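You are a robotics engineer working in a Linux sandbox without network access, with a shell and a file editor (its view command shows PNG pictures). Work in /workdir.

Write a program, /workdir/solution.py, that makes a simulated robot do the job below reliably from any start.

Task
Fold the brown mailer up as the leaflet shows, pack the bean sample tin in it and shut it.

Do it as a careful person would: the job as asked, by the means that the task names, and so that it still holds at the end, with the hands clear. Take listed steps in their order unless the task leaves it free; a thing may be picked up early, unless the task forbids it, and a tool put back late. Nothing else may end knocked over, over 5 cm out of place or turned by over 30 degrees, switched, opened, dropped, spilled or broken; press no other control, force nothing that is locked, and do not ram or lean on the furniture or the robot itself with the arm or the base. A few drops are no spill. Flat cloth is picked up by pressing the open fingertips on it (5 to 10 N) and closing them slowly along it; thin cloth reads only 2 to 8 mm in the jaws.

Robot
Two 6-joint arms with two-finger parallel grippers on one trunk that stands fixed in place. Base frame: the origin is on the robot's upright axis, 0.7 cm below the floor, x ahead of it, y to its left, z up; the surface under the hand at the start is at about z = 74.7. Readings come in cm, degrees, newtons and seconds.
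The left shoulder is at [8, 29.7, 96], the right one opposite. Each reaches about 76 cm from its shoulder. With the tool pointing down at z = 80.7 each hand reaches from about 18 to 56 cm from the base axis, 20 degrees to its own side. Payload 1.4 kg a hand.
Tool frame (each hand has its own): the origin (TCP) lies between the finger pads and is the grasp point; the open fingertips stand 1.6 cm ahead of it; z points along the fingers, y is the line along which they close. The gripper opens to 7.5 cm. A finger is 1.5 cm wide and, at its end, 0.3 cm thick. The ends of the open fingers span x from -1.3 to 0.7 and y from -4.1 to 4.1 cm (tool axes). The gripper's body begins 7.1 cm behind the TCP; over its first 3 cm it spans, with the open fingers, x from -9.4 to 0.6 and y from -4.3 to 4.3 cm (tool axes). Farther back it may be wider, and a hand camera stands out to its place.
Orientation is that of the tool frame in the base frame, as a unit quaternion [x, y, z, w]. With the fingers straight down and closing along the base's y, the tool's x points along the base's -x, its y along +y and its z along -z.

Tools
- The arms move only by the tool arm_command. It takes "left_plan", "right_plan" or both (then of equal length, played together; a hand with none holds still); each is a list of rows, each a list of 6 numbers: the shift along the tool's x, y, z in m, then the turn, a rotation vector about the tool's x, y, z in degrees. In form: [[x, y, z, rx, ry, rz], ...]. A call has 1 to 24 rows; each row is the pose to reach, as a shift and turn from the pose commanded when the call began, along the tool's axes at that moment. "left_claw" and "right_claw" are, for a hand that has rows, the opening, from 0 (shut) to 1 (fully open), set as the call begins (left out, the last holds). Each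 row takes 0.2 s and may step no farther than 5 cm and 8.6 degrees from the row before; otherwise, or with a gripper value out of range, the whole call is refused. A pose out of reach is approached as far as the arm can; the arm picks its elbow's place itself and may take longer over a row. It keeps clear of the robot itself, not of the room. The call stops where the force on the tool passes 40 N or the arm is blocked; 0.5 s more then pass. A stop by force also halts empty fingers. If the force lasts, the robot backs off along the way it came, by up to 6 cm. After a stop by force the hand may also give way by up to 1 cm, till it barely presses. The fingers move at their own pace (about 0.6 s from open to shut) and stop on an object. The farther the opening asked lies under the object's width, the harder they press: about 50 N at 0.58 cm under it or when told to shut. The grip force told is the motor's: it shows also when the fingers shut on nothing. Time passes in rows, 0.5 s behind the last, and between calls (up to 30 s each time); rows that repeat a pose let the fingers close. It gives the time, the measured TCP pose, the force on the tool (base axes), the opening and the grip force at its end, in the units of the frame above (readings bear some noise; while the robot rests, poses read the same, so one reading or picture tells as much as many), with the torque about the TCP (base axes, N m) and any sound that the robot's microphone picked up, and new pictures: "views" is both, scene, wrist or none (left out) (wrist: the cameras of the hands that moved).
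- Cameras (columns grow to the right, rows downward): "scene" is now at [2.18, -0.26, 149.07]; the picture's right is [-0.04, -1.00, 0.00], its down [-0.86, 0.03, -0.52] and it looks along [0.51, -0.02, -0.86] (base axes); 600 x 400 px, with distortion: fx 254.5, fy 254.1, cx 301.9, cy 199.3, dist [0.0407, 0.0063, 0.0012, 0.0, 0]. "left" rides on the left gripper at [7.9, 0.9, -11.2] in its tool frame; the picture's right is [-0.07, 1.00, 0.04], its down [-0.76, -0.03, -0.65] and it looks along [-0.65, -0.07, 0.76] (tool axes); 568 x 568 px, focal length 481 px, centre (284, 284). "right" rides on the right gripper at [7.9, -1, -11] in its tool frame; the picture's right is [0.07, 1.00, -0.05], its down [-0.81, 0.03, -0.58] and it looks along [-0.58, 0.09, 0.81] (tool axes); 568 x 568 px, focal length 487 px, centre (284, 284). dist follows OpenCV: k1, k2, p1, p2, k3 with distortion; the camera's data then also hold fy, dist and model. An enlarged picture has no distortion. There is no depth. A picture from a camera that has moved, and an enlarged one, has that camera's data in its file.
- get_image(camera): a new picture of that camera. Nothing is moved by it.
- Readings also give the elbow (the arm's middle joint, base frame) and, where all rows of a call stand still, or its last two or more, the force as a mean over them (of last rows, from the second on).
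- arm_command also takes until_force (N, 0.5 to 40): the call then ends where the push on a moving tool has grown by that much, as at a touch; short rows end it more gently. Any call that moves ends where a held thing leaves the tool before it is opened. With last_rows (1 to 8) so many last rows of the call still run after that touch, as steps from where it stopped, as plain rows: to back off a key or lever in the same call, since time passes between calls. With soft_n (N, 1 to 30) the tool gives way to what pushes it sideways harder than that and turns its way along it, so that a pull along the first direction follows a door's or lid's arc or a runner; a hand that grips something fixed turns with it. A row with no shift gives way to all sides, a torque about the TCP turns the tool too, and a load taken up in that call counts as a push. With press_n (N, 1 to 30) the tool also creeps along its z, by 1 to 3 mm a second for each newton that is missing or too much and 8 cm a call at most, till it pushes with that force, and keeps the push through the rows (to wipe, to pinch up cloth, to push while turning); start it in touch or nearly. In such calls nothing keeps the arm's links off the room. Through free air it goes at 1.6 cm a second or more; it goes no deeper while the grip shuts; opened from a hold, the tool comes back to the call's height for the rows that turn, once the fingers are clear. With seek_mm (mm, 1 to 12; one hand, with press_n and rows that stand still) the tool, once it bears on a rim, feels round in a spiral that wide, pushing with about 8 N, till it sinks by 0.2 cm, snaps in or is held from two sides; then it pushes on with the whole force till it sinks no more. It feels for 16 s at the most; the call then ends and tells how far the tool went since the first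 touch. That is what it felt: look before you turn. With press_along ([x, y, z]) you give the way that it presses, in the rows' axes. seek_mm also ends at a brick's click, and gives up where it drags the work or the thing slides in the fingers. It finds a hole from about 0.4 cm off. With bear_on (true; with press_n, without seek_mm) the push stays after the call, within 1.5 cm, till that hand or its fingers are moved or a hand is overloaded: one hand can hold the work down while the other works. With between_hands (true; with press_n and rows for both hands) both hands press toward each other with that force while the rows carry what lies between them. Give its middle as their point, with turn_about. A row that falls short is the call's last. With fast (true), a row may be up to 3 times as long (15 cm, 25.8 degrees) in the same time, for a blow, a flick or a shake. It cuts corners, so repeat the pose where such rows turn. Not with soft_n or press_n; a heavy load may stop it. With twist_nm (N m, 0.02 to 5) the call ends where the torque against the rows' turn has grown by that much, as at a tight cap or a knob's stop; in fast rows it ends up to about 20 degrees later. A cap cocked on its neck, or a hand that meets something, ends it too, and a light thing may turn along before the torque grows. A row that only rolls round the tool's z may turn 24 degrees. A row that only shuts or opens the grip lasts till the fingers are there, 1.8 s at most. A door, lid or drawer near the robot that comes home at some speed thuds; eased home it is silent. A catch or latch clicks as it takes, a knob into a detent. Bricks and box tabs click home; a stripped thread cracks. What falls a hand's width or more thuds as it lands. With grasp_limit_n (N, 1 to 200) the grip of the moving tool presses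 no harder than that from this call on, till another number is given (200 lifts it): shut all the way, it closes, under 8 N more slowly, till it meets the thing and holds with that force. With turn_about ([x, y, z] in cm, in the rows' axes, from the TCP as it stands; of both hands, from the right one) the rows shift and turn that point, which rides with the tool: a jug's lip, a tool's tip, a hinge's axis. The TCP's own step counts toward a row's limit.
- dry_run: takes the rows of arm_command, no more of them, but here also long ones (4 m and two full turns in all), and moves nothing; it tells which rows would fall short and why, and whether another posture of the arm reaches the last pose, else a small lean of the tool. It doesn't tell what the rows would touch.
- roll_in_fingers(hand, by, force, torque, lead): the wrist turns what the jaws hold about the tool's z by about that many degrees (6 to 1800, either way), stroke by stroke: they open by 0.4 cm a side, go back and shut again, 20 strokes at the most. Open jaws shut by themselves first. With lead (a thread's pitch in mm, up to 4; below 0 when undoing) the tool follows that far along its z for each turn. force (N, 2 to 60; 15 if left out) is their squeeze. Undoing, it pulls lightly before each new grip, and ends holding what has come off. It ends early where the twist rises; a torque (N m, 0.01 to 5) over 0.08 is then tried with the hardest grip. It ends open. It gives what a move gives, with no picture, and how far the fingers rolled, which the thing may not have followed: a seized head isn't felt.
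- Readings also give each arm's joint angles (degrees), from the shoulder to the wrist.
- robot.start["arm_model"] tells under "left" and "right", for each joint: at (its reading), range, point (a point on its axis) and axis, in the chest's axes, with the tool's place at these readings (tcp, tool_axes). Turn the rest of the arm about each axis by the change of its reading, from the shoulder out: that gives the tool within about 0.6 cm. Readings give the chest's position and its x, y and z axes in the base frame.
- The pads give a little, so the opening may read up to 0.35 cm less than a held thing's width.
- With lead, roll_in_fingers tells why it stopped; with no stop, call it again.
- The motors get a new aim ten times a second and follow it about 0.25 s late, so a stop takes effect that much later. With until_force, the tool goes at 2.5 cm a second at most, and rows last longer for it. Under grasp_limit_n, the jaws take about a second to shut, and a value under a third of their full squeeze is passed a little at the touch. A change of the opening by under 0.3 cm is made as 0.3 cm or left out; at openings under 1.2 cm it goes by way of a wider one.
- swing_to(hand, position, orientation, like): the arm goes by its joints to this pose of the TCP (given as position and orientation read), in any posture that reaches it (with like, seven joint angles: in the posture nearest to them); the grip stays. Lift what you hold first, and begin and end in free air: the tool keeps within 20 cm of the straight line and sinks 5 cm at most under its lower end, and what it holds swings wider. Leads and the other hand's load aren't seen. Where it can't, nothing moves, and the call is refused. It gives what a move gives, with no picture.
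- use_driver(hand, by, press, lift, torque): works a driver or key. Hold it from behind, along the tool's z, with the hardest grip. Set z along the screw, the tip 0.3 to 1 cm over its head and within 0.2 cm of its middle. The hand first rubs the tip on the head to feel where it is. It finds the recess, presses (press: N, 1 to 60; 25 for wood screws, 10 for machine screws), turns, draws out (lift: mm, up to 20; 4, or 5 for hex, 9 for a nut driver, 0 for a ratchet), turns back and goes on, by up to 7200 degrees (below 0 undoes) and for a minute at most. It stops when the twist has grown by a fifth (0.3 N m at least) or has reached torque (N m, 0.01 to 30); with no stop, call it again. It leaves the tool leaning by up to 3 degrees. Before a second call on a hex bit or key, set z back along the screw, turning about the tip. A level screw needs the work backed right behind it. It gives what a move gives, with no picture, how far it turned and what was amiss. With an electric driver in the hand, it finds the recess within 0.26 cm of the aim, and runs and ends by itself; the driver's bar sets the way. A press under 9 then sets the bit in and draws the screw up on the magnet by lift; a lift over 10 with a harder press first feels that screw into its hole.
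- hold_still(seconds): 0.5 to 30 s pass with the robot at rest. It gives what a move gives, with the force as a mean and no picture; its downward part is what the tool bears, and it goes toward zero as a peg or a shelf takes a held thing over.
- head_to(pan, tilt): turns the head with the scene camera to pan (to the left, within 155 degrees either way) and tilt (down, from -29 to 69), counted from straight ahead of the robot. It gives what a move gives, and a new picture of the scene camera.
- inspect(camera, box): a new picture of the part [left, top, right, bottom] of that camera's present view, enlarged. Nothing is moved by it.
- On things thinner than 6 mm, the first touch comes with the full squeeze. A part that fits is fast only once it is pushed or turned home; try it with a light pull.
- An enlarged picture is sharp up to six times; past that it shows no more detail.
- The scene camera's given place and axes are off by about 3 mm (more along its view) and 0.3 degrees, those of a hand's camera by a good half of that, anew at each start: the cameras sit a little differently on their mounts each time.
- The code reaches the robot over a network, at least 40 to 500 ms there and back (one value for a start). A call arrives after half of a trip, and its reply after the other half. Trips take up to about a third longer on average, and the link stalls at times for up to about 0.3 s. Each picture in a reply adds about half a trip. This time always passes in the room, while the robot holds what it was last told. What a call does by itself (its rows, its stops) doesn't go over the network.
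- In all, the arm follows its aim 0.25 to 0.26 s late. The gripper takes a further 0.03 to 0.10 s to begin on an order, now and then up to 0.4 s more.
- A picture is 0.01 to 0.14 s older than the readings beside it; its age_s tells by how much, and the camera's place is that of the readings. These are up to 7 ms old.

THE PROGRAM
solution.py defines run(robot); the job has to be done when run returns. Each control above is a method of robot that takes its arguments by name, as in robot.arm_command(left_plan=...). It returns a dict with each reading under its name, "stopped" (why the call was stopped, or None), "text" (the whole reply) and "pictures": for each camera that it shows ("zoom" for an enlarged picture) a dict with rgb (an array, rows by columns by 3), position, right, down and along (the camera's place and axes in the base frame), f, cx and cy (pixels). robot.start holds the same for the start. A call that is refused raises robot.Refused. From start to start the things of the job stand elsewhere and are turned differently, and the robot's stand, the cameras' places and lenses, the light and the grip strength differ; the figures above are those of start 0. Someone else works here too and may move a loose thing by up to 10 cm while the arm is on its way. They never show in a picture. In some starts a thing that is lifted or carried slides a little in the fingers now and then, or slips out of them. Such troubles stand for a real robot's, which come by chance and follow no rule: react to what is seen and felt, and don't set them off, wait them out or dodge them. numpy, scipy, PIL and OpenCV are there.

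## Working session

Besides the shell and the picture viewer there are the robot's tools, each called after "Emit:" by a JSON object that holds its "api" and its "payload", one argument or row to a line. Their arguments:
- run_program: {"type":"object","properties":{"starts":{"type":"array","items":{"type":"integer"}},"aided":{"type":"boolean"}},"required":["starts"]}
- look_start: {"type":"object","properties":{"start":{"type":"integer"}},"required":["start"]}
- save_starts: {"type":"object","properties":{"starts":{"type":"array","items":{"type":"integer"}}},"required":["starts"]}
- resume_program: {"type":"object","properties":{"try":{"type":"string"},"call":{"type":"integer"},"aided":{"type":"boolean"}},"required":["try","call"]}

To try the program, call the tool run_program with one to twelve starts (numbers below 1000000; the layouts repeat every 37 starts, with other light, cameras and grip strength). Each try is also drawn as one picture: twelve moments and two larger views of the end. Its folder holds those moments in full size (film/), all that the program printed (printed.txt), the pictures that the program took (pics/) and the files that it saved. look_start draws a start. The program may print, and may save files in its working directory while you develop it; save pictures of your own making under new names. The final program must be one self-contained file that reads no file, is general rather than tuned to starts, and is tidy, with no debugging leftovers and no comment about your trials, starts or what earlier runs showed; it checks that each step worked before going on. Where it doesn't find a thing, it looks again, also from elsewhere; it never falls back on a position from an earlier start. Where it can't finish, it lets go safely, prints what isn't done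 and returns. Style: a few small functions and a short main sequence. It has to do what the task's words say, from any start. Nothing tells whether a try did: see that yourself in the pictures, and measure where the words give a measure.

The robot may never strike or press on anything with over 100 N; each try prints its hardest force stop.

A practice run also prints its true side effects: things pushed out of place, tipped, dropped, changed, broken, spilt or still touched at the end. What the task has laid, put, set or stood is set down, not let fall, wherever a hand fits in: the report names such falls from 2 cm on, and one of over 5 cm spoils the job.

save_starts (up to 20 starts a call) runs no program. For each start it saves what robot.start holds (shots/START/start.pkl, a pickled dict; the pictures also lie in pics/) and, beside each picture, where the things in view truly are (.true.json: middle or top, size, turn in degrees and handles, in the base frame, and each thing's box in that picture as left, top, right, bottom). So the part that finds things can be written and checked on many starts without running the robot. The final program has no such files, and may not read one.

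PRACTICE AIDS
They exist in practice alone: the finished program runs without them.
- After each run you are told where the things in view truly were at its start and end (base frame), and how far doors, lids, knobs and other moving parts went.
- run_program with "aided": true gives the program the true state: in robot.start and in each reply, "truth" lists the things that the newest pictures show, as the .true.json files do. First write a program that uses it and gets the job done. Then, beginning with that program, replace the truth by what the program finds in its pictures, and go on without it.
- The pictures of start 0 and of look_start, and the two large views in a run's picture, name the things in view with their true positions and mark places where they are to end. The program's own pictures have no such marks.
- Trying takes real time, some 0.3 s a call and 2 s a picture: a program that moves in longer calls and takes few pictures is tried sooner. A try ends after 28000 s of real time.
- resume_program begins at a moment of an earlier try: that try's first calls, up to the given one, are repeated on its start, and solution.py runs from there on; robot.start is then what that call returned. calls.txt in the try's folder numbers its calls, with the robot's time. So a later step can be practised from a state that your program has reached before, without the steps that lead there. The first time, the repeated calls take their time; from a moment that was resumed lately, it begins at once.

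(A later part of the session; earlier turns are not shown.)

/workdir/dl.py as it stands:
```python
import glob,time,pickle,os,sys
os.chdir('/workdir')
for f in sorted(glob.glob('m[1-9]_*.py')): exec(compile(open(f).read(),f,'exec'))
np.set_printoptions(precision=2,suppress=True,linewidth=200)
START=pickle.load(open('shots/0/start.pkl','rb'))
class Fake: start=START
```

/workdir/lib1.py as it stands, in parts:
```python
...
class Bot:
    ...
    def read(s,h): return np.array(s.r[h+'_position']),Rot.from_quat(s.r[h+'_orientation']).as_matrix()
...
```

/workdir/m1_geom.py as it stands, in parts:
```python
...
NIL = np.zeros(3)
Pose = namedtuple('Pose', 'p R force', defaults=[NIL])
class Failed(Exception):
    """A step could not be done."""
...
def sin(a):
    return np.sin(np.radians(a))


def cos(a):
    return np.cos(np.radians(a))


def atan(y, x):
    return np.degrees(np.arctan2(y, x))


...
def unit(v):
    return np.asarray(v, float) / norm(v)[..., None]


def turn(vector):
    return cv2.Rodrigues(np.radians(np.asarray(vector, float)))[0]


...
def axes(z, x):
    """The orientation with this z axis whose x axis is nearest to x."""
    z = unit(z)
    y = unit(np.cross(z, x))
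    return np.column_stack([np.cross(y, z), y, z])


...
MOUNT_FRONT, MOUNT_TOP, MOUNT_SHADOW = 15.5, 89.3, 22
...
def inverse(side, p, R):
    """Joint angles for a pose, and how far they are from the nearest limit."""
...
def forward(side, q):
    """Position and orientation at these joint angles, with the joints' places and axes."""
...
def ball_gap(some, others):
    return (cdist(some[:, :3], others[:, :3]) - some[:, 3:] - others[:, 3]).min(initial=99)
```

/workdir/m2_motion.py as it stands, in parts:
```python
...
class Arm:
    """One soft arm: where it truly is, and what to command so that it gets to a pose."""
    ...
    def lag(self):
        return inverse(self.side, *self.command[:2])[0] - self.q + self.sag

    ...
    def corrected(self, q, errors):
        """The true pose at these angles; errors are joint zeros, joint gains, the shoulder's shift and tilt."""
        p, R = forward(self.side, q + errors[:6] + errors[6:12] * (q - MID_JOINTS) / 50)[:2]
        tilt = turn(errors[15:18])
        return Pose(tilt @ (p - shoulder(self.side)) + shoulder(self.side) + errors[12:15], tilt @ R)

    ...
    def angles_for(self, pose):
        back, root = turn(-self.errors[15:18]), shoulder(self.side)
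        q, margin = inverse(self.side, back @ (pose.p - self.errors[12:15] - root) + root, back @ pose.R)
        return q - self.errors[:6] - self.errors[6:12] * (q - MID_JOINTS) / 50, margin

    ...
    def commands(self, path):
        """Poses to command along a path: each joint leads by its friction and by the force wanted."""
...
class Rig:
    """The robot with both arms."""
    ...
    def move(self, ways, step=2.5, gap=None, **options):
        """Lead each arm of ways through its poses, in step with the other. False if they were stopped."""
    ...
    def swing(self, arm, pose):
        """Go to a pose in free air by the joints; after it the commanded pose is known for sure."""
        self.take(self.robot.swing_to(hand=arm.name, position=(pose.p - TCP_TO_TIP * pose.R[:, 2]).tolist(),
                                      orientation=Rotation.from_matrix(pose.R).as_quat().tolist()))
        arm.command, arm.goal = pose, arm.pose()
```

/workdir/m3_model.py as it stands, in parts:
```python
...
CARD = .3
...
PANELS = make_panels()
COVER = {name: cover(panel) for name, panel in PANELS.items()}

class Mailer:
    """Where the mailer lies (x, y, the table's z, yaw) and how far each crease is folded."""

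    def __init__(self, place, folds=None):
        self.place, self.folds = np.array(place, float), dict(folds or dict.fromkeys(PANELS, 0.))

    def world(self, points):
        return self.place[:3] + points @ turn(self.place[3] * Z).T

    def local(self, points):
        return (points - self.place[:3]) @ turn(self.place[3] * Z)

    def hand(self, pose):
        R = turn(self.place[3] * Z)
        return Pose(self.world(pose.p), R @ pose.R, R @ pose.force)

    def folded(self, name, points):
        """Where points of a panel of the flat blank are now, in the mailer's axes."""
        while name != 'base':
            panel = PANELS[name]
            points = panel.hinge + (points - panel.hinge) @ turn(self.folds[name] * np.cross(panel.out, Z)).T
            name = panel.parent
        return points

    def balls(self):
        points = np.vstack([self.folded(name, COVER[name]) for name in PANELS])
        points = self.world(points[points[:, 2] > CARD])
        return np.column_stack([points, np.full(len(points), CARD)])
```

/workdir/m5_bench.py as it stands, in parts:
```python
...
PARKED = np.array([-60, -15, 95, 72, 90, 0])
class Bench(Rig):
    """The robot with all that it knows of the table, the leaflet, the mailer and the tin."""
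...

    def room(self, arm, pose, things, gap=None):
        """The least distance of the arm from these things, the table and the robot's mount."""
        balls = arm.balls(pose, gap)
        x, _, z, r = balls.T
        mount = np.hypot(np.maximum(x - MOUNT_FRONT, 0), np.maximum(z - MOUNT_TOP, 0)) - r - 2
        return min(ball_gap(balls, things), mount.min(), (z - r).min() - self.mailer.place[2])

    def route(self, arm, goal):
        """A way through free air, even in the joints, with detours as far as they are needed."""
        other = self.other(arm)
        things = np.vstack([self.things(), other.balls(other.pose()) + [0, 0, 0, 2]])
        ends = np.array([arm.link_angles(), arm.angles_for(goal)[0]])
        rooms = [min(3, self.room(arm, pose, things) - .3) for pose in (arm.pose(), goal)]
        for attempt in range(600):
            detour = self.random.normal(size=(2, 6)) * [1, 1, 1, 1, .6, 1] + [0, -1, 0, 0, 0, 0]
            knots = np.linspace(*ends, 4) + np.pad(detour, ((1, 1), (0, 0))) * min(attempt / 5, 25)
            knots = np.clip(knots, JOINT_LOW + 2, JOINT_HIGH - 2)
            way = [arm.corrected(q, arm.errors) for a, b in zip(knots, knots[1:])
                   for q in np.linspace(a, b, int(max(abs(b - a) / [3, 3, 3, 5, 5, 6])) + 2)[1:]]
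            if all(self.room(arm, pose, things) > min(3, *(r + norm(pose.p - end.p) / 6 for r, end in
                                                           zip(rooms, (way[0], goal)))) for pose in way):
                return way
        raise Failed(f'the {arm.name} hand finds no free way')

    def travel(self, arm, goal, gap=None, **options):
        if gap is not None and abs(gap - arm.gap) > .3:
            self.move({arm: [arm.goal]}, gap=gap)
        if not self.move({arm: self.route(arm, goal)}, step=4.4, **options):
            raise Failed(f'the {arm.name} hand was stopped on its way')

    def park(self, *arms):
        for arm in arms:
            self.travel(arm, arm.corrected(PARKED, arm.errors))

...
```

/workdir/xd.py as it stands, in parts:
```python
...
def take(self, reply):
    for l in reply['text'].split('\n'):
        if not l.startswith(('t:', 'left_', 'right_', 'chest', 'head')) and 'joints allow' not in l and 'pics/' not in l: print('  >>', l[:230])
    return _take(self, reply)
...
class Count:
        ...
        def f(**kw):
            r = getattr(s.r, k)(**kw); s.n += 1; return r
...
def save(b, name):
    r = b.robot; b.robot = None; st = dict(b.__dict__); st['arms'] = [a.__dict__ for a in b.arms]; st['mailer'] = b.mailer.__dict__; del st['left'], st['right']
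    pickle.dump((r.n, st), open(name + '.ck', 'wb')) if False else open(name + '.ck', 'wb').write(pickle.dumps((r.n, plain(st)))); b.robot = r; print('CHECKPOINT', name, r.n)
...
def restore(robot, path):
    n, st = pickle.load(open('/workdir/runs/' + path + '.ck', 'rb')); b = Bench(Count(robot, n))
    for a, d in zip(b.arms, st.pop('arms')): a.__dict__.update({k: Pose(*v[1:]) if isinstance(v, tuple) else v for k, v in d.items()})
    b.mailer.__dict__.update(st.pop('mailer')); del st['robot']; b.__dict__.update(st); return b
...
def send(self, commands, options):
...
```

```bash
cd /workdir
python3 - <<'E'
import re
s=open('m3_model.py').read()
s=s.replace('''    def balls(self):
        points = np.vstack([self.folded(name, COVER[name]) for name in PANELS])
''','''    def bent(self, name, angle):
        return Mailer(self.place, {**self.folds, name: angle})

    def ways(self, name):
        """The way a panel extends now, and the way it goes when it is folded further."""
        root, out, up = self.folded(name, np.array([NIL, PANELS[name].out, Z]))
        return out - root, up - root

    def angle_of(self, name, point):
        """How far a panel would have to be folded to pass through this point of the room."""
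        out, up = self.bent(name, 0).ways(name)
        arm = self.local(point) - self.folded(name, PANELS[name].hinge)
        return (atan(arm @ up, arm @ out) + 90) % 360 - 90

    def swept(self, name, top):
        return np.vstack([self.bent(name, angle).balls(family(name)) for angle in np.arange(top, self.folds[name], -12)])

    def balls(self, names=PANELS):
        points = np.vstack([self.folded(name, COVER[name]) for name in names])
''')
s=s.replace('''class Mailer:''','''def family(name):
    """A panel and all that hangs on it."""
    return [name] + [kin for child in PANELS if PANELS[child].parent == name for kin in family(child)]


class Mailer:''')
open('m3_model.py','w').write(s)
s=open('m5_bench.py').read()
s=s.replace('''    def room(self, arm, pose, things, gap=None):
        """The least distance of the arm from these things, the table and the robot's mount."""
        balls = arm.balls(pose, gap)
        x, _, z, r = balls.T
        mount = np.hypot(np.maximum(x - MOUNT_FRONT, 0), np.maximum(z - MOUNT_TOP, 0)) - r - 2
        return min(ball_gap(balls, things), mount.min(), (z - r).min() - self.mailer.place[2])
''','''    def room(self, arm, pose, things, touching=False):
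        """The least distance of the arm from these things, the robot's mount and the table."""
        balls = arm.balls(pose)
        x, _, z, r = balls.T
        mount = np.hypot(np.maximum(x - MOUNT_FRONT, 0), np.maximum(z - MOUNT_TOP, 0)) - r - 2
        return min(ball_gap(balls, things), mount.min(), (z - r)[r > 1.2 * touching].min() - self.mailer.place[2])
''')
open('m5_bench.py','w').write(s)
E
cat > m6_skills.py <<'E'

# ---------------------------------------------------------------- handling card

def tip(point, z, x=-V, force=NIL):
    return Pose(np.array(point, float), axes(z, x), np.array(force, float))


def slant(right, front=0):
    """The way the fingers point when the hand leans so far to the right and to the front."""
    return unit([-sin(right) * cos(front), sin(front), -cos(right) * cos(front)])


def shifted(pose, by, force=NIL):
    return Pose(pose.p + by, pose.R, np.array(force, float))


def reach(bench, arm, pose, gap=0):
    bench.travel(arm, bench.mailer.hand(pose), gap)


def stroke(bench, arm, poses, step=1., **options):
    """Lead a hand through poses that are given in the mailer's axes."""
    if not bench.move({arm: [bench.mailer.hand(pose) for pose in poses]}, step, **options):
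        raise Failed(f'the {arm.name} hand was stopped')


def withdraw(bench, arm, *shifts):
    """Stop pushing, and go by these shifts along the mailer's axes."""
    now = arm.pose()
    bench.move({arm: [shifted(now, turn(bench.mailer.place[3] * Z) @ by) for by in np.cumsum([NIL, *shifts], 0)]}, 1.5)


def hold(bench, arm, spots, way, swept, force=22, against=NIL):
    """Press the card down at one of these spots, as far as can be from the other hand's way."""
    other = bench.other(arm)
    way = [bench.mailer.hand(pose) for pose in way]
    passing = np.vstack([other.balls(pose) for pose in (way + other.commands(way))[::2]]) + [0, 0, 0, 1.5]
    things = np.vstack([bench.things(), swept, passing])

    def ease(pose):
        pose = bench.mailer.hand(pose)
        margin = arm.angles_for(pose)[1] / 5 - 1
        return min(margin, bench.room(arm, pose, things, True)) if margin > 0 else -9
    pose = max((tip((*spot, CARD), slant(-arm.side * right, front), turn(roll * Z) @ -V) for spot, right, front, roll
                in product(spots, (10, 25, 40), (-15, 0, 15, 30), range(-90, 91, 30))), key=ease)
    print('  hold', pose.p, pose.R[:, 2], pose.R[:, 0], round(ease(pose), 1))
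    if ball_gap(arm.balls(bench.mailer.hand(pose)), other.balls(other.pose())) < 5:
        bench.park(other)
    reach(bench, arm, shifted(pose, 2.5 * Z))
    stroke(bench, arm, [pose, shifted(pose, NIL, -force / 2 * Z), shifted(pose, NIL, against - force * Z)])


def pry_way(mailer, name, edge, R, push, top):
    """Poses that butt the fingertips against a flat panel's free edge and carry it up by friction."""
    out = PANELS[name].out
    edge = np.array([*edge, 0.])
    way = [Pose(edge + off * out + up * Z, R, -down * Z - inward * out) for off, up, down, inward in
           ((1.8, 3, 0, 0), (1.4, 0, 0, 0), (1.4, 0, 4, 0), (.1, 0, 4, 4), (0, 0, 4, push))]
    for angle in (1, *range(5, top + 1, 5)):
        force = Z * (angle > 1) - out * np.interp(angle, [15, 50], [push, .45 * push])
        way.append(Pose(mailer.bent(name, angle).folded(name, edge), R, force))
    return way


def pry(bench, arm, name, way):
    """Lift a flat panel along this way. If the edge slips off, the fingers shoot over it; then try again."""
    for _ in range(4):
        reach(bench, arm, way[0])
        stroke(bench, arm, way[1:5], .7)
        stroke(bench, arm, way[5:10], .7)
        slip = (way[9].p - bench.mailer.local(arm.pose().p)) @ bench.mailer.bent(name, 20).ways(name)[0]
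        print('  slip %.1f' % slip)
        if slip < 1.5:
            return stroke(bench, arm, way[10:])
        withdraw(bench, arm, 2 * Z)
    raise Failed(f'the {name} panel could not be lifted')


def pushing(mailer, name, angle, point, R, force):
    """The pose that pushes on this point of a panel when that is folded so far."""
    mailer = mailer.bent(name, angle)
    return Pose(mailer.folded(name, np.array(point, float)), R, force * mailer.ways(name)[1])


def press_home(bench, arm, pose):
    """Push harder till the fingers have got to this pose."""
    for _ in range(4):
        short = (pose.p - bench.mailer.local(arm.pose().p)) @ unit(pose.force)
        print('  short %.2f' % short, end='')
        if short < .15:
            break
        pose = pose._replace(force=pose.force + unit(pose.force) * min(short, 1) * (1.2 + 2 * unit(pose.force)[2] ** 2))
        stroke(bench, arm, [pose])


def drag(bench, place, spots):
    """Press both hands on the card and slide it to a new place."""
    start = bench.mailer.place
    grips = {arm: axes(turn(-90 * Z) @ slant(-20 * arm.side, 15), -U) for arm in bench.arms}
    stages = [Mailer(p) for p in np.linspace(start, place, int(abs(place[3] - start[3]) / 6) + 2)]
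    ways = {arm: [Pose(m.world(np.array(spots[arm], float)), grips[arm], -12 * Z) for m in stages] for arm in bench.arms}
    for arm, way in ways.items():
        bench.travel(arm, shifted(way[0], 3 * Z), 0)
        way[1:] = [b._replace(force=b.force + 5 * unit(b.p - a.p)) for a, b in zip(way, way[1:])]
    bench.move({arm: [shifted(way[0], NIL), *way, shifted(way[-1], NIL), shifted(way[-1], 3 * Z)]
                for arm, way in ways.items()}, 1.)
    bench.mailer.place = np.array(place, float)
E
cat > m7_steps.py <<'E'

# ---------------------------------------------------------------- the leaflet's steps

def settled(angle):
    """Where a crease comes to rest after it was folded so far."""
    return .56 * (angle - 8)


def lid_way(mailer, angles):
    return [pushing(mailer, 'back', a, [np.interp(a, [0, 30, 80], [-13.8, -13.2, -10]), np.interp(a, [70, 110], [19.7, 18.7]),
                                        np.interp(a, [0, 60, 120, 160], [.3, -.6, -.6, -.1])],
                    axes(slant(np.interp(a, [90, 160], [-40, -30]), np.interp(a, [30, 90], [30, 0])), -V), 1.6 * (a > 0))
            for a in angles]


def raise_back(bench):
    left, right = bench.arms
    way = pry_way(bench.mailer, 'left wing', (-15.05, 20), axes(slant(0, 28), -V), 7, 45)
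    hold(bench, right, product((0, 6), (16, 19)), way, bench.mailer.swept('left wing', 45), against=-3 * U)
    pry(bench, left, 'left wing', way)
    note(bench, 'pried', left)
    withdraw(bench, left, -4 * U)
    bench.mailer.folds['left wing'] = settled(45)
    withdraw(bench, right, 3 * Z)
    note(bench, 'released')
    way = lid_way(bench.mailer, range(0, 91, 5))
    hold(bench, right, product((3, 8), (-4, 0, 4)), way, bench.mailer.swept('back', 95), 15)
    reach(bench, left, shifted(way[0], 2 * Z - 4 * U))
    stroke(bench, left, [shifted(way[0], -3 * U), *way[:5]])
    note(bench, '20', left)
    stroke(bench, left, way[5:], 1.5)
    note(bench, '90', left)
    stroke(bench, left, way[:6:-1] + [shifted(way[6], NIL), shifted(way[6], -6 * U)], 2)
    bench.mailer.folds['back'] = settled(90)
    withdraw(bench, right, 3 * Z)
    note(bench, 'released')
    way = lid_way(bench.mailer, range(30, 161, 5))
    hold(bench, right, product((14, 20), (-4, 0, 4)), way, bench.mailer.swept('back', 165), 15)
    stroke(bench, left, way, 1.5)
    press_home(bench, left, way[-1])
    note(bench, '160', left)
    stroke(bench, left, [shifted(pose, NIL) for pose in way[:6:-1]] + [shifted(way[7], -9 * U)], 2)
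    bench.mailer.folds['back'] = settled(155)
    withdraw(bench, right, 3 * Z)
    note(bench, 'released')


def raise_front(bench):
    left, right = bench.arms
    way = pry_way(bench.mailer, 'front', (3.5, -12.9), axes(slant(20), U), 7.5, 55)
    over = [pushing(bench.mailer, 'front', a, [np.interp(a, [60, 150], [3.5, 6]), np.interp(a, [55, 100], [-12.9, -11.5]),
                                               np.interp(a, [55, 90, 150], [0, -.3, -.15])],
                    axes(slant(np.interp(a, [60, 100], [20, 30])), U), 4) for a in range(60, 156, 5)]
    hold(bench, left, product((-6, -3), (1, 4)), way + over, bench.mailer.swept('front', 160), 24, -3 * V)
    pry(bench, right, 'front', way)
    note(bench, 'pried', right)
    stroke(bench, right, over)
    press_home(bench, right, over[-1])
    note(bench, '155', right)
    stroke(bench, right, [shifted(pose, NIL) for pose in over[:1:-2]] + [shifted(over[2], 3 * Z - 2 * V)])
    bench.mailer.folds['front'] = settled(155)
    withdraw(bench, left, 3 * Z)
    note(bench, 'released')
E
cat > fake.py <<'E'
# offline kinematic check: python3 fake.py  (exec it, then call trial(fn, place, folds))
exec(open('/workdir/dl.py').read())
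np.set_printoptions(precision=1)
TAG=[]
def note(b,tag='',arm=None): 
    if VERB: print(tag,end=' | ')
VERB=False
def fmove(self,ways,step=2.5,gap=None,**o):
    n=max(map(len,ways.values()));w=[]
    for a in ways:
        if gap is not None:a.gap=gap
    P={a:[ways[a][min(k,len(ways[a])-1)] for k in range(n)] if a in ways else [a.goal]*n for a in self.arms}
    C={a:a.commands(P[a]) if a in ways else [a.command]*n for a in self.arms}
    g=min(min(ball_gap(self.left.balls(l),self.right.balls(r)) for l,r in zip(X[self.left],X[self.right])) for X in (P,C))
    if g<1.5:w.append('ARMS %.1f'%g)
    for a in ways:
        k,(q,m)=min(enumerate(inverse(a.side,*c[:2]) for c in C[a]),key=lambda t:t[1][1])
        if m<5:w.append('LIMIT %s %d/%d m%.0f %s'%(a.name,k,n,m,q.round()))
        x,_,z,r=np.vstack([a.balls(c) for c in C[a]]).T;mo=(np.hypot(np.maximum(x-15.5,0),np.maximum(z-89.3,0))-r).min()
        if mo<1.5:w.append('MOUNT %.1f'%mo)
        B=np.vstack([a.balls(c) for c in P[a]]);idx=np.nonzero(B[:,3]>1)[0];B=B[idx];t=(B[:,2]-B[:,3]).min()-self.mailer.place[2]
        if t<.8:w.append('TABLE %.1f'%t)
        for nm in PANELS:
            M=self.mailer.balls([nm])
            if len(M) and nm not in IGNORE:
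                G=(cdist(B[:,:3],M[:,:3])-B[:,3:]-.15).min(1)
                if G.min()<.6:w.append('%s:%s %.1f (%d/%d ball %d)'%(a.name[0],nm,G.min(),idx[G.argmin()]//50,n,idx[G.argmin()]%50))
    if w:
        import traceback
        print('   !',[(f.name,f.lineno) for f in traceback.extract_stack() if f.filename.startswith(('m7','m8','m9'))][-1:],*w)
    for a in ways:
        a.goal=P[a][-1];a.command=C[a][-1];a.q=a.angles_for(a.goal)[0];a.read=Pose(*forward(a.side,a.q)[:2])
    return True
Rig.move=fmove;IGNORE=set()
Arm.link_angles=lambda s:s.q
def fresh(place,folds={}):
    b=Bench(Fake);b.mailer=Mailer(place);b.mailer.folds.update(folds);b.edge=(turn(30*Z)@U,10)
    for a in b.arms: fmove(b,{a:[a.corrected(PARKED,a.errors)]},gap=0)
    return b
E
cat > t1.py <<'E'
exec(open('/workdir/fake.py').read())
for place in ((41,3,74.5,-90),(40,12,74.5,-90),(43,8,73.3,-90)):
    print(place);b=fresh(place);t=time.time()
    try: raise_back(b);raise_front(b)
    except Failed as e: print(e)
    print(time.time()-t)
E
python3 t1.py
```

```text
(41, 3, 74.5, -90)
  hold [ 6.  16.   0.3] [-0.2  0.5 -0.9] [-0.1 -0.9 -0.5] 4.7
  slip -0.0
  hold [ 3.  -4.   0.3] [-0.2  0.3 -1. ] [ 1.   0.  -0.2] 5.2
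  hold [20.  -4.   0.3] [-0.4  0.3 -0.9] [-0.5 -0.9 -0. ] 4.3
   ! [('raise_back', 39)] l:left wing -0.7 (2/27 ball 15)
  short 0.00  hold [-6.   4.   0.3] [ 0.4  0.3 -0.9] [-0.9  0.1 -0.4] 0.4
  slip 0.0
  short 0.002.745178699493408
(40, 12, 74.5, -90)
  hold [ 6.  16.   0.3] [-0.4  0.5 -0.8] [-0.2 -0.9 -0.5] 4.1
  slip 0.0
  hold [ 3.  -4.   0.3] [-0.2  0.3 -1. ] [ 1.   0.  -0.2] 5.2
  hold [20.  -4.   0.3] [-0.4  0.3 -0.9] [-0.5 -0.9 -0. ] 4.3
   ! [('raise_back', 39)] l:left wing -0.7 (2/27 ball 15)
  short 0.00  hold [-6.   4.   0.3] [ 0.4  0.3 -0.9] [-0.9  0.1 -0.4] 0.4
  slip -0.0
  short 0.002.7361466884613037
(43, 8, 73.3, -90)
  hold [ 6.  16.   0.3] [-0.2  0.5 -0.9] [-0.9 -0.4 -0.1] 4.1
  slip 0.0
  hold [ 3.  -4.   0.3] [-0.2  0.3 -1. ] [ 1.   0.  -0.2] 5.2
  hold [20.  -4.   0.3] [-0.4  0.3 -0.9] [-0.5 -0.9 -0. ] 4.3
   ! [('raise_back', 39)] l:left wing -0.7 (2/27 ball 15)
  short 0.00  hold [-6.   4.   0.3] [ 0.4  0.3 -0.9] [-0.9  0.1 -0.4] 0.5
   ! [('raise_front', 54)] LIMIT left 20/74 m3 [ -5.   0.  31. -11.  38. -49.]
  slip -0.0
  short 0.002.7388596534729004
```

```bash
cd /workdir && sed -i 's/knots = np.clip(knots, JOINT_LOW + 2, JOINT_HIGH - 2)/knots[1:3] = np.clip(knots[1:3], JOINT_LOW + [8, 8, 40, 8, 8, 8], JOINT_HIGH - 8)/' m5_bench.py && cat > x3.py <<'E'
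def main(robot):
    b=restore(robot,'013_start3/dragged');note(b)
    raise_back(b);save(b,'back');raise_front(b);b.park(*b.arms);note(b,'parked');save(b,'front')
E
./mk x3.py
```

```text
(no output)
```

Emit:
{"api": "resume_program", "payload": {
  "try": "013_start3",
  "call": 102,
  "aided": true
}}

```text
start 3: the program ran to its end; ended at 362 s after 48 calls; force stops 0; side effects: roast box is still touched; picture: runs/022_start3/film.png
truly, at the start (base frame, cm): brown mailer middle [37.5, -1.5, 75.0], turned -86.0 degrees; bean sample tin middle [57.6, -26.7, 76.5], turned -24.0 degrees; brown mailer inside top [37.9, -1.5, 75.1], turned -86.0 degrees; brown mailer right inner wall middle [38.9, -22.4, 75.0], turned to 0.0 degrees (shut 90.0, open 0.0); brown mailer right wall top middle [38.6, -18.9, 75.0], turned to 0.0 degrees (shut 90.0, open 0.0); brown mailer right outer wall middle [38.4, -15.5, 75.0], turned to 0.0 degrees (shut 90.0, open 0.0); brown mailer right front ear middle [28.7, -15.6, 75.0], turned to -0.0 degrees (shut 90.0, open 0.0); brown mailer left front ear middle [26.9, 11.3, 75.0], turned to -0.0 degrees (shut 90.0, open 0.0); brown mailer front wall middle [27.7, -2.2, 75.0], turned to 0.0 degrees (shut 90.0, open 0.0); brown mailer right back ear middle [48.0, -14.3, 75.0], turned to 0.0 degrees (shut 90.0, open 0.0); brown mailer left outer wall middle [36.5, 12.5, 75.0], turned to 0.0 degrees (shut 90.0, open 0.0); brown mailer left wall top middle [36.3, 15.9, 75.0], turned to 0.0 degrees (shut 90.0, open 0.0); brown mailer left inner wall middle [36.1, 19.4, 75.0], turned to 0.0 degrees (shut 90.0, open 0.0); brown mailer left back ear middle [46.2, 12.6, 75.0], turned to 0.0 degrees (shut 90.0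, open 0.0); brown mailer back wall middle [47.3, -0.8, 75.0], turned to -0.0 degrees (shut 90.0, open 0.0); brown mailer right lid wing middle [57.8, -12.2, 75.0], turned to 0.0 degrees (shut 90.0, open 0.0)
truly, at the end (base frame, cm): brown mailer middle [41.2, 2.8, 75.0], turned -90.0 degrees; bean sample tin middle [57.6, -26.7, 76.5], turned -24.0 degrees; brown mailer inside top [41.6, 2.8, 75.1], turned -90.0 degrees; brown mailer front wall middle [31.4, 2.8, 75.1], turned to 1.2 degrees (shut 90.0, open 0.0); brown mailer left outer wall middle [41.2, 16.8, 75.0], turned to 0.0 degrees (shut 90.0, open 0.0); brown mailer back wall middle [51.0, 2.8, 75.0], turned to 0.0 degrees (shut 90.0, open 0.0); brown mailer left back ear middle [50.9, 16.3, 75.0], turned to 0.0 degrees (shut 90.0, open 0.0); brown mailer left wall top middle [41.2, 20.3, 75.0], turned to -0.0 degrees (shut 90.0, open 0.0); brown mailer right front ear middle [31.6, -10.7, 75.1], turned to 0.0 degrees (shut 90.0, open 0.0); brown mailer left inner wall middle [41.2, 23.7, 75.0], turned to -0.0 degrees (shut 90.0, open 0.0); brown mailer left front ear middle [31.5, 16.3, 75.1], turned to 0.0 degrees (shut 90.0, open 0.0); brown mailer right outer wall middle [41.2, -11.2, 75.0], turned to 0.0 degrees (shut 90.0, open 0.0); brown mailer left lid wing middle [60.8, 14.8, 75.1], turned to 3.0 degrees (shut 90.0, open 0.0); brown mailer lid middle [60.7, 2.8, 75.0], turned to -0.0 degrees (shut 90.0, open 0.0); brown mailer right wall top middle [41.2, -14.7, 75.0], turned to -0.1 degrees (shut 90.0, open 0.0); brown mailer right back ear middle [50.9, -10.7, 75.0], turned to 0.0 degrees (shut 90.0, open 0.0)
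truly, parts that move: brown mailer right inner wall turns from 90 (shut) to 0 (open) degrees: 0 at the start, 0 to 0.1 on the way, 0.1 at the end; brown mailer right wall top turns from 90 (shut) to 0 (open) degrees: 0 at the start, -0.1 to 0.2 on the way, -0.1 at the end; brown mailer right outer wall turns from 90 (shut) to 0 (open) degrees: 0 at the start, 0 to 0 on the way, 0 at the end; brown mailer right front ear turns from 90 (shut) to 0 (open) degrees: -0 at the start, -0 to -0 on the way, 0 at the end; brown mailer left front ear turns from 90 (shut) to 0 (open) degrees: -0 at the start, -0 to -0 on the way, 0 at the end; brown mailer front wall turns from 90 (shut) to 0 (open) degrees: 0 at the start, 0 to 1.2 on the way, 1.2 at the end; brown mailer right back ear turns from 90 (shut) to 0 (open) degrees: 0 at the start, 0 to 0 on the way, 0 at the end; brown mailer left outer wall turns from 90 (shut) to 0 (open) degrees: 0 at the start, 0 to 0 on the way, 0 at the end
103  
  hold [ 6.  16.   0.3] [-0.2  0.5 -0.9] [-0.1 -0.9 -0.5] 4.7
  slip 0.0
110 pried l tip [-10.1  20.4   4.6] err [3.5 0.4 0.8] m22 Lwing=3 
113 released 
  hold [ 8.  -4.   0.3] [-0.2  0.3 -1. ] [ 1.   0.  -0.2] 5.2
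118 20 l tip [-13.7  19.4   4.7] err [-0.3  0.5  0.3] m48 MOVED [ 0.2 -0.2  0.  -1.5] tilt 0 
120 90 l tip [-9.9  6.7 12.7] err [ 0.1 -0.7  0. ] m22 
123 released 
  hold [20.  -4.   0.3] [-0.4  0.3 -0.9] [-0.5 -0.9 -0. ] 4.3
  short -0.80128 160 l tip [-10.3  -5.3   3.9] err [-0.3 -0.7 -0.6] m56 
132 released 
CHECKPOINT back 132
  hold [-6.   4.   0.3] [ 0.2  0.  -1. ] [-0.5 -0.9 -0.1] 3.4
  slip 3.4
  slip 3.6
  slip 3.5
  slip 3.8
EXC Failed('the front panel could not be lifted') [('main', 957), ('raise_front', 871), ('pry', 785)]
```

```bash
cd /workdir && cat > x4.py <<'E'
def main(robot):
    b=restore(robot,'013_start3/dragged');L,R=b.arms
    b.park(R);P=tip((-3,4.5,.3),slant(-45,-10),-V-.5*U);reach(b,L,shifted(P,3*Z));stroke(b,L,[P,shifted(P,NIL,-12*Z),shifted(P,NIL,-24*Z-4*V)])
    out=-V;edge=np.array([3.,-12.9,0])
    for tilt,lean,gap,roll in ((0,20,0,0),(6,20,0,0),(11,20,0,0),(6,20,5,0),(12,20,5,0),(20,20,5,0),(12,10,5,0),(0,20,0,55),(6,20,0,55)):
      try:
        Rr=turn(tilt*U)@turn(lean*V)@axes(-Z,turn(roll*Z)@U);off=Rr[:,1]*np.sign(Rr[1,1])*(gap/2 if gap else -.25)
        P=lambda p,F=NIL:Pose(p+off,Rr,np.array(F,float));at=lambda:np.round(b.mailer.local(R.pose().p-R.pose().R@(Rr.T@off))-edge,1)[1:].tolist()
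        reach(b,R,P(edge+1.6*out+3*Z),gap)
        stroke(b,R,[P(edge+1.2*out),P(edge+1.2*out,-4*Z),P(edge,-4*Z-4*out),P(edge,-4*Z-12*out)],.7);o=[at()]
        stroke(b,R,[P(edge+.1*Z,-12*out),P(edge+.6*Z,Z-12*out),P(edge+1.1*Z,Z-12*out)],.7);o+=[at()]
        for push in (10,8,7,6,5,4,3,2):
            if at()[0]>o[0][0]+.7: break
            stroke(b,R,[P(edge+1.1*Z,Z-push*out)],.7);last=(push,at())
            o+=[last]
        print((tilt,lean,gap,roll),*o[:2],*o[2:][-2:],end=' ');b.tf['front']=-9;note(b)
      except Failed: pass
      withdraw(b,R,2*out+2*Z)
E
./mk x4.py
```

```text
(no output)
```

Emit:
{"api": "resume_program", "payload": {
  "try": "013_start3",
  "call": 102,
  "aided": true
}}

```text
start 3: the program ran to its end; ended at 367 s after 60 calls; force stops 1, the hardest at 40 N; side effects: none; picture: runs/023_start3/film.png
truly, at the start (base frame, cm): brown mailer middle [37.5, -1.5, 75.0], turned -86.0 degrees; bean sample tin middle [57.6, -26.7, 76.5], turned -24.0 degrees; brown mailer inside top [37.9, -1.5, 75.1], turned -86.0 degrees; brown mailer right inner wall middle [38.9, -22.4, 75.0], turned to 0.0 degrees (shut 90.0, open 0.0); brown mailer right wall top middle [38.6, -18.9, 75.0], turned to 0.0 degrees (shut 90.0, open 0.0); brown mailer right outer wall middle [38.4, -15.5, 75.0], turned to 0.0 degrees (shut 90.0, open 0.0); brown mailer right front ear middle [28.7, -15.6, 75.0], turned to -0.0 degrees (shut 90.0, open 0.0); brown mailer left front ear middle [26.9, 11.3, 75.0], turned to -0.0 degrees (shut 90.0, open 0.0); brown mailer front wall middle [27.7, -2.2, 75.0], turned to 0.0 degrees (shut 90.0, open 0.0); brown mailer right back ear middle [48.0, -14.3, 75.0], turned to 0.0 degrees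 (shut 90.0, open 0.0); brown mailer left outer wall middle [36.5, 12.5, 75.0], turned to 0.0 degrees (shut 90.0, open 0.0); brown mailer left wall top middle [36.3, 15.9, 75.0], turned to 0.0 degrees (shut 90.0, open 0.0); brown mailer left inner wall middle [36.1, 19.4, 75.0], turned to 0.0 degrees (shut 90.0, open 0.0); brown mailer left back ear middle [46.2, 12.6, 75.0], turned to 0.0 degrees (shut 90.0, open 0.0); brown mailer back wall middle [47.3, -0.8, 75.0], turned to -0.0 degrees (shut 90.0, open 0.0); brown mailer right lid wing middle [57.8, -12.2, 75.0], turned to 0.0 degrees (shut 90.0, open 0.0)
truly, at the end (base frame, cm): brown mailer middle [46.6, 3.1, 75.0], turned -82.0 degrees; bean sample tin middle [57.6, -26.7, 76.5], turned -24.0 degrees; brown mailer inside top [47.0, 3.2, 75.2], turned -82.0 degrees; brown mailer left outer wall middle [44.5, 17.0, 75.0], turned to 0.0 degrees (shut 90.0, open 0.0); brown mailer back wall middle [56.3, 4.5, 75.0], turned to -0.0 degrees (shut 90.0, open 0.0); brown mailer front wall middle [36.9, 1.7, 75.0], turned to -0.0 degrees (shut 90.0, open 0.0); brown mailer left back ear middle [54.2, 17.9, 75.0], turned to 0.0 degrees (shut 90.0, open 0.0); brown mailer left wall top middle [44.0, 20.4, 75.0], turned to 0.0 degrees (shut 90.0, open 0.0); brown mailer left front ear middle [35.0, 15.1, 75.0], turned to 0.1 degrees (shut 90.0, open 0.0); brown mailer right front ear middle [38.9, -11.6, 75.0], turned to 0.1 degrees (shut 90.0, open 0.0); brown mailer right outer wall middle [48.6, -10.7, 75.0], turned to 0.0 degrees (shut 90.0, open 0.0); brown mailer left inner wall middle [43.5, 23.8, 75.0], turned to 0.0 degrees (shut 90.0, open 0.0); brown mailer right wall top middle [49.1, -14.2, 75.0], turned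 to 0.1 degrees (shut 90.0, open 0.0); brown mailer lid middle [65.8, 5.9, 75.0], turned to 0.0 degrees (shut 90.0, open 0.0); brown mailer right back ear middle [58.1, -8.8, 75.0], turned to 0.0 degrees (shut 90.0, open 0.0); brown mailer left lid wing middle [64.2, 17.9, 75.0], turned to 0.0 degrees (shut 90.0, open 0.0)
truly, parts that move: brown mailer right inner wall turns from 90 (shut) to 0 (open) degrees: 0 at the start, 0 to 0 on the way, -0 at the end; brown mailer right wall top turns from 90 (shut) to 0 (open) degrees: 0 at the start, 0 to 0.2 on the way, 0.1 at the end; brown mailer right outer wall turns from 90 (shut) to 0 (open) degrees: 0 at the start, 0 to 0.1 on the way, 0 at the end; brown mailer right front ear turns from 90 (shut) to 0 (open) degrees: -0 at the start, -0 to 0.1 on the way, 0.1 at the end; brown mailer left front ear turns from 90 (shut) to 0 (open) degrees: -0 at the start, -0 to 0.1 on the way, 0.1 at the end; brown mailer front wall turns from 90 (shut) to 0 (open) degrees: 0 at the start, -0.2 to 7.6 on the way, -0 at the end; brown mailer right back ear turns from 90 (shut) to 0 (open) degrees: 0 at the start, 0 to 0.1 on the way, 0 at the end; brown mailer left outer wall turns from 90 (shut) to 0 (open) degrees: 0 at the start, 0 to 0 on the way, 0 at the end
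(0, 20, 0, 0) [0.6, -0.0] [0.9, 0.9] (5, [0.7, 0.8]) (4, [1.9, 2.0]) 117  MOVED [ 0.2 -0.   0.   0.8] tilt 0 front=0 
(6, 20, 0, 0) [0.6, 0.0] [0.8, 0.9] (6, [0.7, 0.9]) (5, [2.3, 2.2]) 127  front=0 
  >> stops so far: 1
  >> stopped in row 5 (right hand): the arm was blocked; the commanded pose is now the measured one
  >> stops so far: 1
  >> stops so far: 1
  >> stops so far: 1
  >> stops so far: 1
  >> stops so far: 1
(6, 20, 5, 0) [-0.7, -0.1] [6.4, 2.3] 137  MOVED [2.1 0.1 0.  3.1] tilt 0 front=-0 
  >> stops so far: 1
  >> stops so far: 1
  >> stops so far: 1
  >> stops so far: 1
(12, 20, 5, 0) [-4.0, -0.2] [7.3, 3.5] 142  MOVED [ 2.5 -0.   0.   3.2] tilt 0 front=-0 
  >> stops so far: 1
  >> stops so far: 1
  >> stops so far: 1
  >> stops so far: 1
(20, 20, 5, 0) [-3.9, -0.1] [6.5, 4.5] 147  front=-0 
  >> stops so far: 1
  >> stops so far: 1
  >> stops so far: 1
  >> stops so far: 1
(12, 10, 5, 0) [-4.1, -0.2] [7.2, 3.0] 152  front=-0 
  >> stops so far: 1
  >> stops so far: 1
  >> stops so far: 1
  >> stops so far: 2, the hardest at 40 N
  >> stopped in row 4 (right hand): the force on the tool passed its limit at 40 N (the readings are from after the stop); the commanded pose is now the measured one
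  >> stops so far: 2, the hardest at 40 N
  >> stops so far: 2, the hardest at 40 N
  >> stops so far: 2, the hardest at 40 N
  >> stops so far: 2, the hardest at 40 N
(6, 20, 0, 55) [5.9, 2.9] [9.2, 7.1] 161  MOVED [0.6 0.1 0.  0.1] tilt 0 front=-0 
  >> stops so far: 2, the hardest at 40 N
```

```bash
cd /workdir && sed -i "s/('t:', 'left_', 'right_', 'chest', 'head')/('t:', 'left_', 'right_', 'chest', 'head', 'stops so')/; s/l\[:230\]/l[:130]/" xd.py && cat > x4.py <<'E'
def main(robot):
    b=restore(robot,'013_start3/dragged');L,R=b.arms
    b.park(R);P=tip((-3,4.5,.3),slant(-45,-10),-V-.5*U);reach(b,L,shifted(P,3*Z));stroke(b,L,[P,shifted(P,NIL,-12*Z),shifted(P,NIL,-24*Z-4*V)])
    out=-V;edge=np.array([3.,-12.9,0])
    for tilt,lean,gap,roll in ((8,20,5,0),(14,20,5,0),(22,20,5,0),(32,20,3,0),(14,8,5,0),(-8,20,0,0),(0,20,0,55)):
      try:
        Rr=turn(tilt*U)@turn(lean*V)@axes(-Z,turn(roll*Z)@U);off=Rr[:,1]*np.sign(Rr[1,1])*(gap/2 if gap else -.25)
        P=lambda p,F=NIL:Pose(p+off,Rr,np.array(F,float));at=lambda:np.round(b.mailer.local(R.pose().p-R.pose().R@(Rr.T@off))-edge,1)[1:].tolist()
        reach(b,R,P(edge+1.6*out+3*Z),gap)
        stroke(b,R,[P(edge+1.2*out),P(edge+1.2*out,-4*Z),P(edge,-4*Z-4*out),P(edge,-4*Z-8*out)],.7);o=[at()]
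        stroke(b,R,[P(edge+.1*Z,-8*out),P(edge+.6*Z,Z-8*out),P(edge+1.1*Z,Z-8*out)],.7);o+=[at()]
        b.robot.get_image(camera='right')
        for push in (6,5,4,3,2,1):
            if at()[0]>o[0][0]+.7: break
            stroke(b,R,[P(edge+1.1*Z,Z-push*out)],.7);last=(push,at())
            o+=[last]
        print((tilt,lean,gap,roll),*o[:2],*o[2:][-2:],end=' ');b.tf['front']=-9;note(b)
      except Failed: pass
      withdraw(b,R,2*out+2*Z)
    for k in range(3):
        P=b.mailer.hand(tip((10+3*k,-10+2*k,8+4*(k%2)),slant(10*k,10)));b.swing(R,P);print('swing',R.lag(),R.read.p-P.p)
        r=R.read;b.send({R:[P]},{});print(' moved',R.read.p-r.p)
        b.move({R:[shifted(P,4*Z+2*U+2*V)]});print(' ',R.lag(),R.pose().p-R.goal.p)
        b.move({R:[P]});print(' ',R.lag(),R.pose().p-R.goal.p)
E
./mk x4.py
```

```text
(no output)
```

Emit:
{"api": "resume_program", "payload": {
  "try": "013_start3",
  "call": 102,
  "aided": true
}}

```text
start 3: the program ran to its end; ended at 355 s after 65 calls; force stops 0; side effects: roast box is still touched; picture: runs/024_start3/film.png
truly, at the start (base frame, cm): brown mailer middle [37.5, -1.5, 75.0], turned -86.0 degrees; bean sample tin middle [57.6, -26.7, 76.5], turned -24.0 degrees; brown mailer inside top [37.9, -1.5, 75.1], turned -86.0 degrees; brown mailer right inner wall middle [38.9, -22.4, 75.0], turned to 0.0 degrees (shut 90.0, open 0.0); brown mailer right wall top middle [38.6, -18.9, 75.0], turned to 0.0 degrees (shut 90.0, open 0.0); brown mailer right outer wall middle [38.4, -15.5, 75.0], turned to 0.0 degrees (shut 90.0, open 0.0); brown mailer right front ear middle [28.7, -15.6, 75.0], turned to -0.0 degrees (shut 90.0, open 0.0); brown mailer left front ear middle [26.9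, 11.3, 75.0], turned to -0.0 degrees (shut 90.0, open 0.0); brown mailer front wall middle [27.7, -2.2, 75.0], turned to 0.0 degrees (shut 90.0, open 0.0); brown mailer right back ear middle [48.0, -14.3, 75.0], turned to 0.0 degrees (shut 90.0, open 0.0); brown mailer left outer wall middle [36.5, 12.5, 75.0], turned to 0.0 degrees (shut 90.0, open 0.0); brown mailer left wall top middle [36.3, 15.9, 75.0], turned to 0.0 degrees (shut 90.0, open 0.0); brown mailer left inner wall middle [36.1, 19.4, 75.0], turned to 0.0 degrees (shut 90.0, open 0.0); brown mailer left back ear middle [46.2, 12.6, 75.0], turned to 0.0 degrees (shut 90.0, open 0.0); brown mailer back wall middle [47.3, -0.8, 75.0], turned to -0.0 degrees (shut 90.0, open 0.0); brown mailer right lid wing middle [57.8, -12.2, 75.0], turned to 0.0 degrees (shut 90.0, open 0.0)
truly, at the end (base frame, cm): brown mailer middle [41.0, 3.0, 75.0], turned -89.0 degrees; bean sample tin middle [57.6, -26.7, 76.5], turned -24.0 degrees; brown mailer inside top [41.4, 3.0, 75.1], turned -89.0 degrees; brown mailer back wall middle [50.8, 3.2, 75.0], turned to 0.0 degrees (shut 90.0, open 0.0); brown mailer right front ear middle [31.6, -10.7, 75.0], turned to 0.0 degrees (shut 90.0, open 0.0); brown mailer left back ear middle [50.3, 16.7, 75.0], turned to 0.0 degrees (shut 90.0, open 0.0); brown mailer left outer wall middle [40.6, 17.0, 75.0], turned to 0.1 degrees (shut 90.0, open 0.0); brown mailer right wall top middle [41.4, -14.5, 75.0], turned to 0.2 degrees (shut 90.0, open 0.0); brown mailer right outer wall middle [41.3, -11.0, 75.0], turned to 0.1 degrees (shut 90.0, open 0.0); brown mailer right inner wall middle [41.4, -17.9, 75.0], turned to 0.0 degrees (shut 90.0, open 0.0); brown mailer left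 wall top middle [40.6, 20.5, 75.0], turned to 0.0 degrees (shut 90.0, open 0.0); brown mailer front wall middle [31.2, 2.8, 75.0], turned to 0.3 degrees (shut 90.0, open 0.0); brown mailer lid middle [60.4, 3.4, 75.0], turned to -0.0 degrees (shut 90.0, open 0.0); brown mailer left lid wing middle [60.3, 15.5, 75.0], turned to 0.0 degrees (shut 90.0, open 0.0); brown mailer left front ear middle [31.0, 16.2, 75.0], turned to 0.0 degrees (shut 90.0, open 0.0); brown mailer left inner wall middle [40.5, 23.9, 75.0], turned to -0.0 degrees (shut 90.0, open 0.0)
truly, parts that move: brown mailer right inner wall turns from 90 (shut) to 0 (open) degrees: 0 at the start, 0 to 0 on the way, 0 at the end; brown mailer right wall top turns from 90 (shut) to 0 (open) degrees: 0 at the start, 0 to 0.2 on the way, 0.2 at the end; brown mailer right outer wall turns from 90 (shut) to 0 (open) degrees: 0 at the start, 0 to 0.1 on the way, 0.1 at the end; brown mailer right front ear turns from 90 (shut) to 0 (open) degrees: -0 at the start, -0 to -0 on the way, 0 at the end; brown mailer left front ear turns from 90 (shut) to 0 (open) degrees: -0 at the start, -0 to -0 on the way, 0 at the end; brown mailer front wall turns from 90 (shut) to 0 (open) degrees: 0 at the start, 0 to 7.8 on the way, 0.3 at the end; brown mailer right back ear turns from 90 (shut) to 0 (open) degrees: 0 at the start, 0 to 0 on the way, 0 at the end; brown mailer left outer wall turns from 90 (shut) to 0 (open) degrees: 0 at the start, 0 to 0.1 on the way, 0.1 at the end
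(8, 20, 5, 0) [0.4, 0.0] [0.6, 0.8] (6, [0.5, 0.8]) (5, [2.6, 2.6]) 115  front=0 
(14, 20, 5, 0) [-1.1, 0.0] [4.9, 3.7] 121  front=1 
(22, 20, 5, 0) [0.4, 0.1] [4.0, 3.7] 127  front=0 
(32, 20, 3, 0) [-1.1, 0.0] [3.5, 3.5] 134  front=0 
(14, 8, 5, 0) [0.4, -0.1] [0.5, 0.9] (6, [2.7, 2.6]) 142  front=0 
(-8, 20, 0, 0) [0.2, -0.0] [0.5, 0.8] (6, [0.4, 0.8]) (5, [2.9, 2.4]) 151  front=0 
  >> right hand out of reach, approached as far as the arm can: row 1 (row 1: the arm would meet the robot's body; short by 0.5 cm and 
  >> right hand out of reach, approached as far as the arm can: row 2 (row 2: the arm would meet the robot's body; short by 1.4 cm and 
swing [-0.1  1.5 -1.   2.   1.5  4.5] [0.  0.4 0.2]
 moved [-0.2 -0.1 -0. ]
  [ 0.3  1.6 -1.2  1.4  1.1  1. ] [-0.1 -0.   0.1]
  [-0.4 -1.3  1.1 -2.   0.3 -0.3] [-0.2 -0.1  0.1]
swing [ 0.1 -0.9  1.4  1.3 -2.3 -1.5] [ 1.4  0.1 -0.1]
 moved [-0.4  0.2 -0. ]
  [ 0.5  1.3 -0.9  1.3 -0.8  1. ] [0.  0.  0.1]
  [-0.3 -1.2  0.7 -1.2 -0.2 -0.3] [-0.1 -0.2 -0.2]
swing [-0.1  1.1  0.6 -2.7 -2.6 -1.5] [-0.3 -0.8  0.3]
 moved [0.4 0.5 0.2]
  [ 0.4  1.3 -1.1  1.7 -1.   0.9] [0.1 0.1 0. ]
  [-0.1 -1.3  1.  -1.9 -0.7 -0.3] [-0.3 -0.3 -0.2]
```

```bash
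cd /workdir && ls runs/024_start3/pics | grep -v json | tail -16 | tr '\n' ' ' && python3 - <<'E'
import glob
from PIL import Image
fs=sorted(glob.glob('runs/024_start3/pics/*right.png'))[-6:]
M=Image.new('RGB',(1200,600))
for k,f in enumerate(fs):
    M.paste(Image.open(f).crop((60,60,508,396)).resize((400,300)),(k%3*400,k//3*300))
M.save('pics/m.png')
E
```

```text
129_zoom.png 141_right.png 144_zoom.png 149_right.png 150_zoom.png 156_right.png 157_zoom.png 163_right.png 164_zoom.png 171_right.png 173_zoom.png 180_right.png 183_zoom.png 
```

View /workdir/pics/m.png

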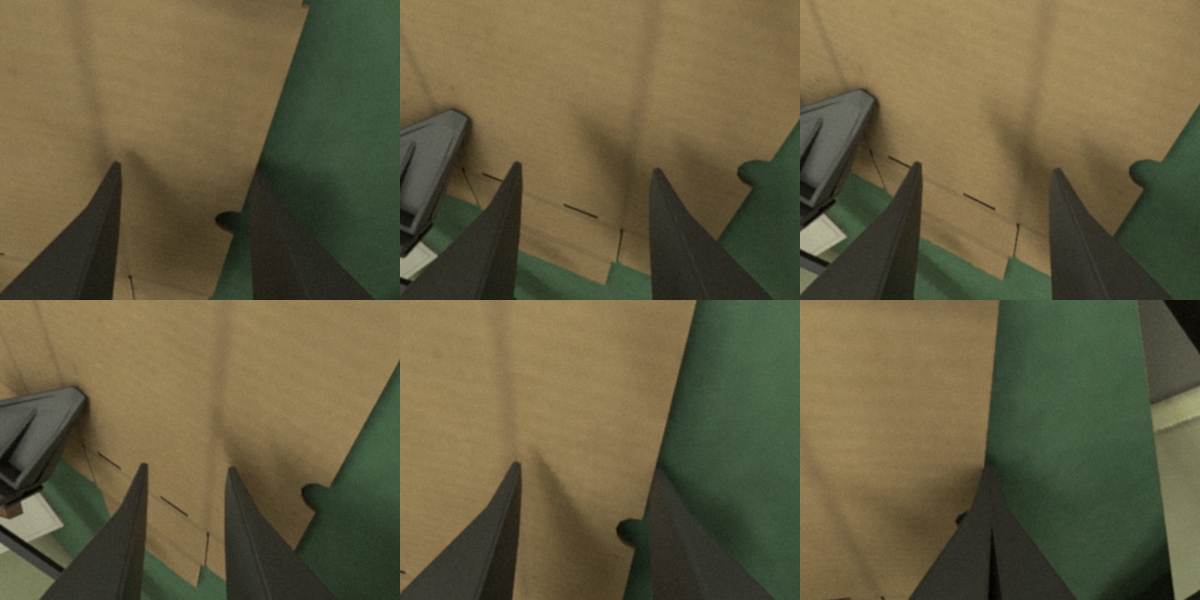

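```bash
cd /workdir && ls runs/023_start3; sed -n '106,110p;128,132p' runs/023_start3/calls.txt | cut -c1-420; grep -l blocked runs/*/printed.txt
```

```text
calls.txt
film
film.png
pics
printed.txt
shots.pkl
solution.py
106 260.3 s arm_command
107 265.9 s arm_command
108 269.9 s arm_command
109 272.9 s arm_command
110 274.7 s arm_command
128 300.4 s arm_command
129 302.0 s arm_command
130 305.0 s arm_command
131 307.3 s arm_command
132 308.9 s arm_command
runs/017_start3/printed.txt
runs/023_start3/printed.txt
```

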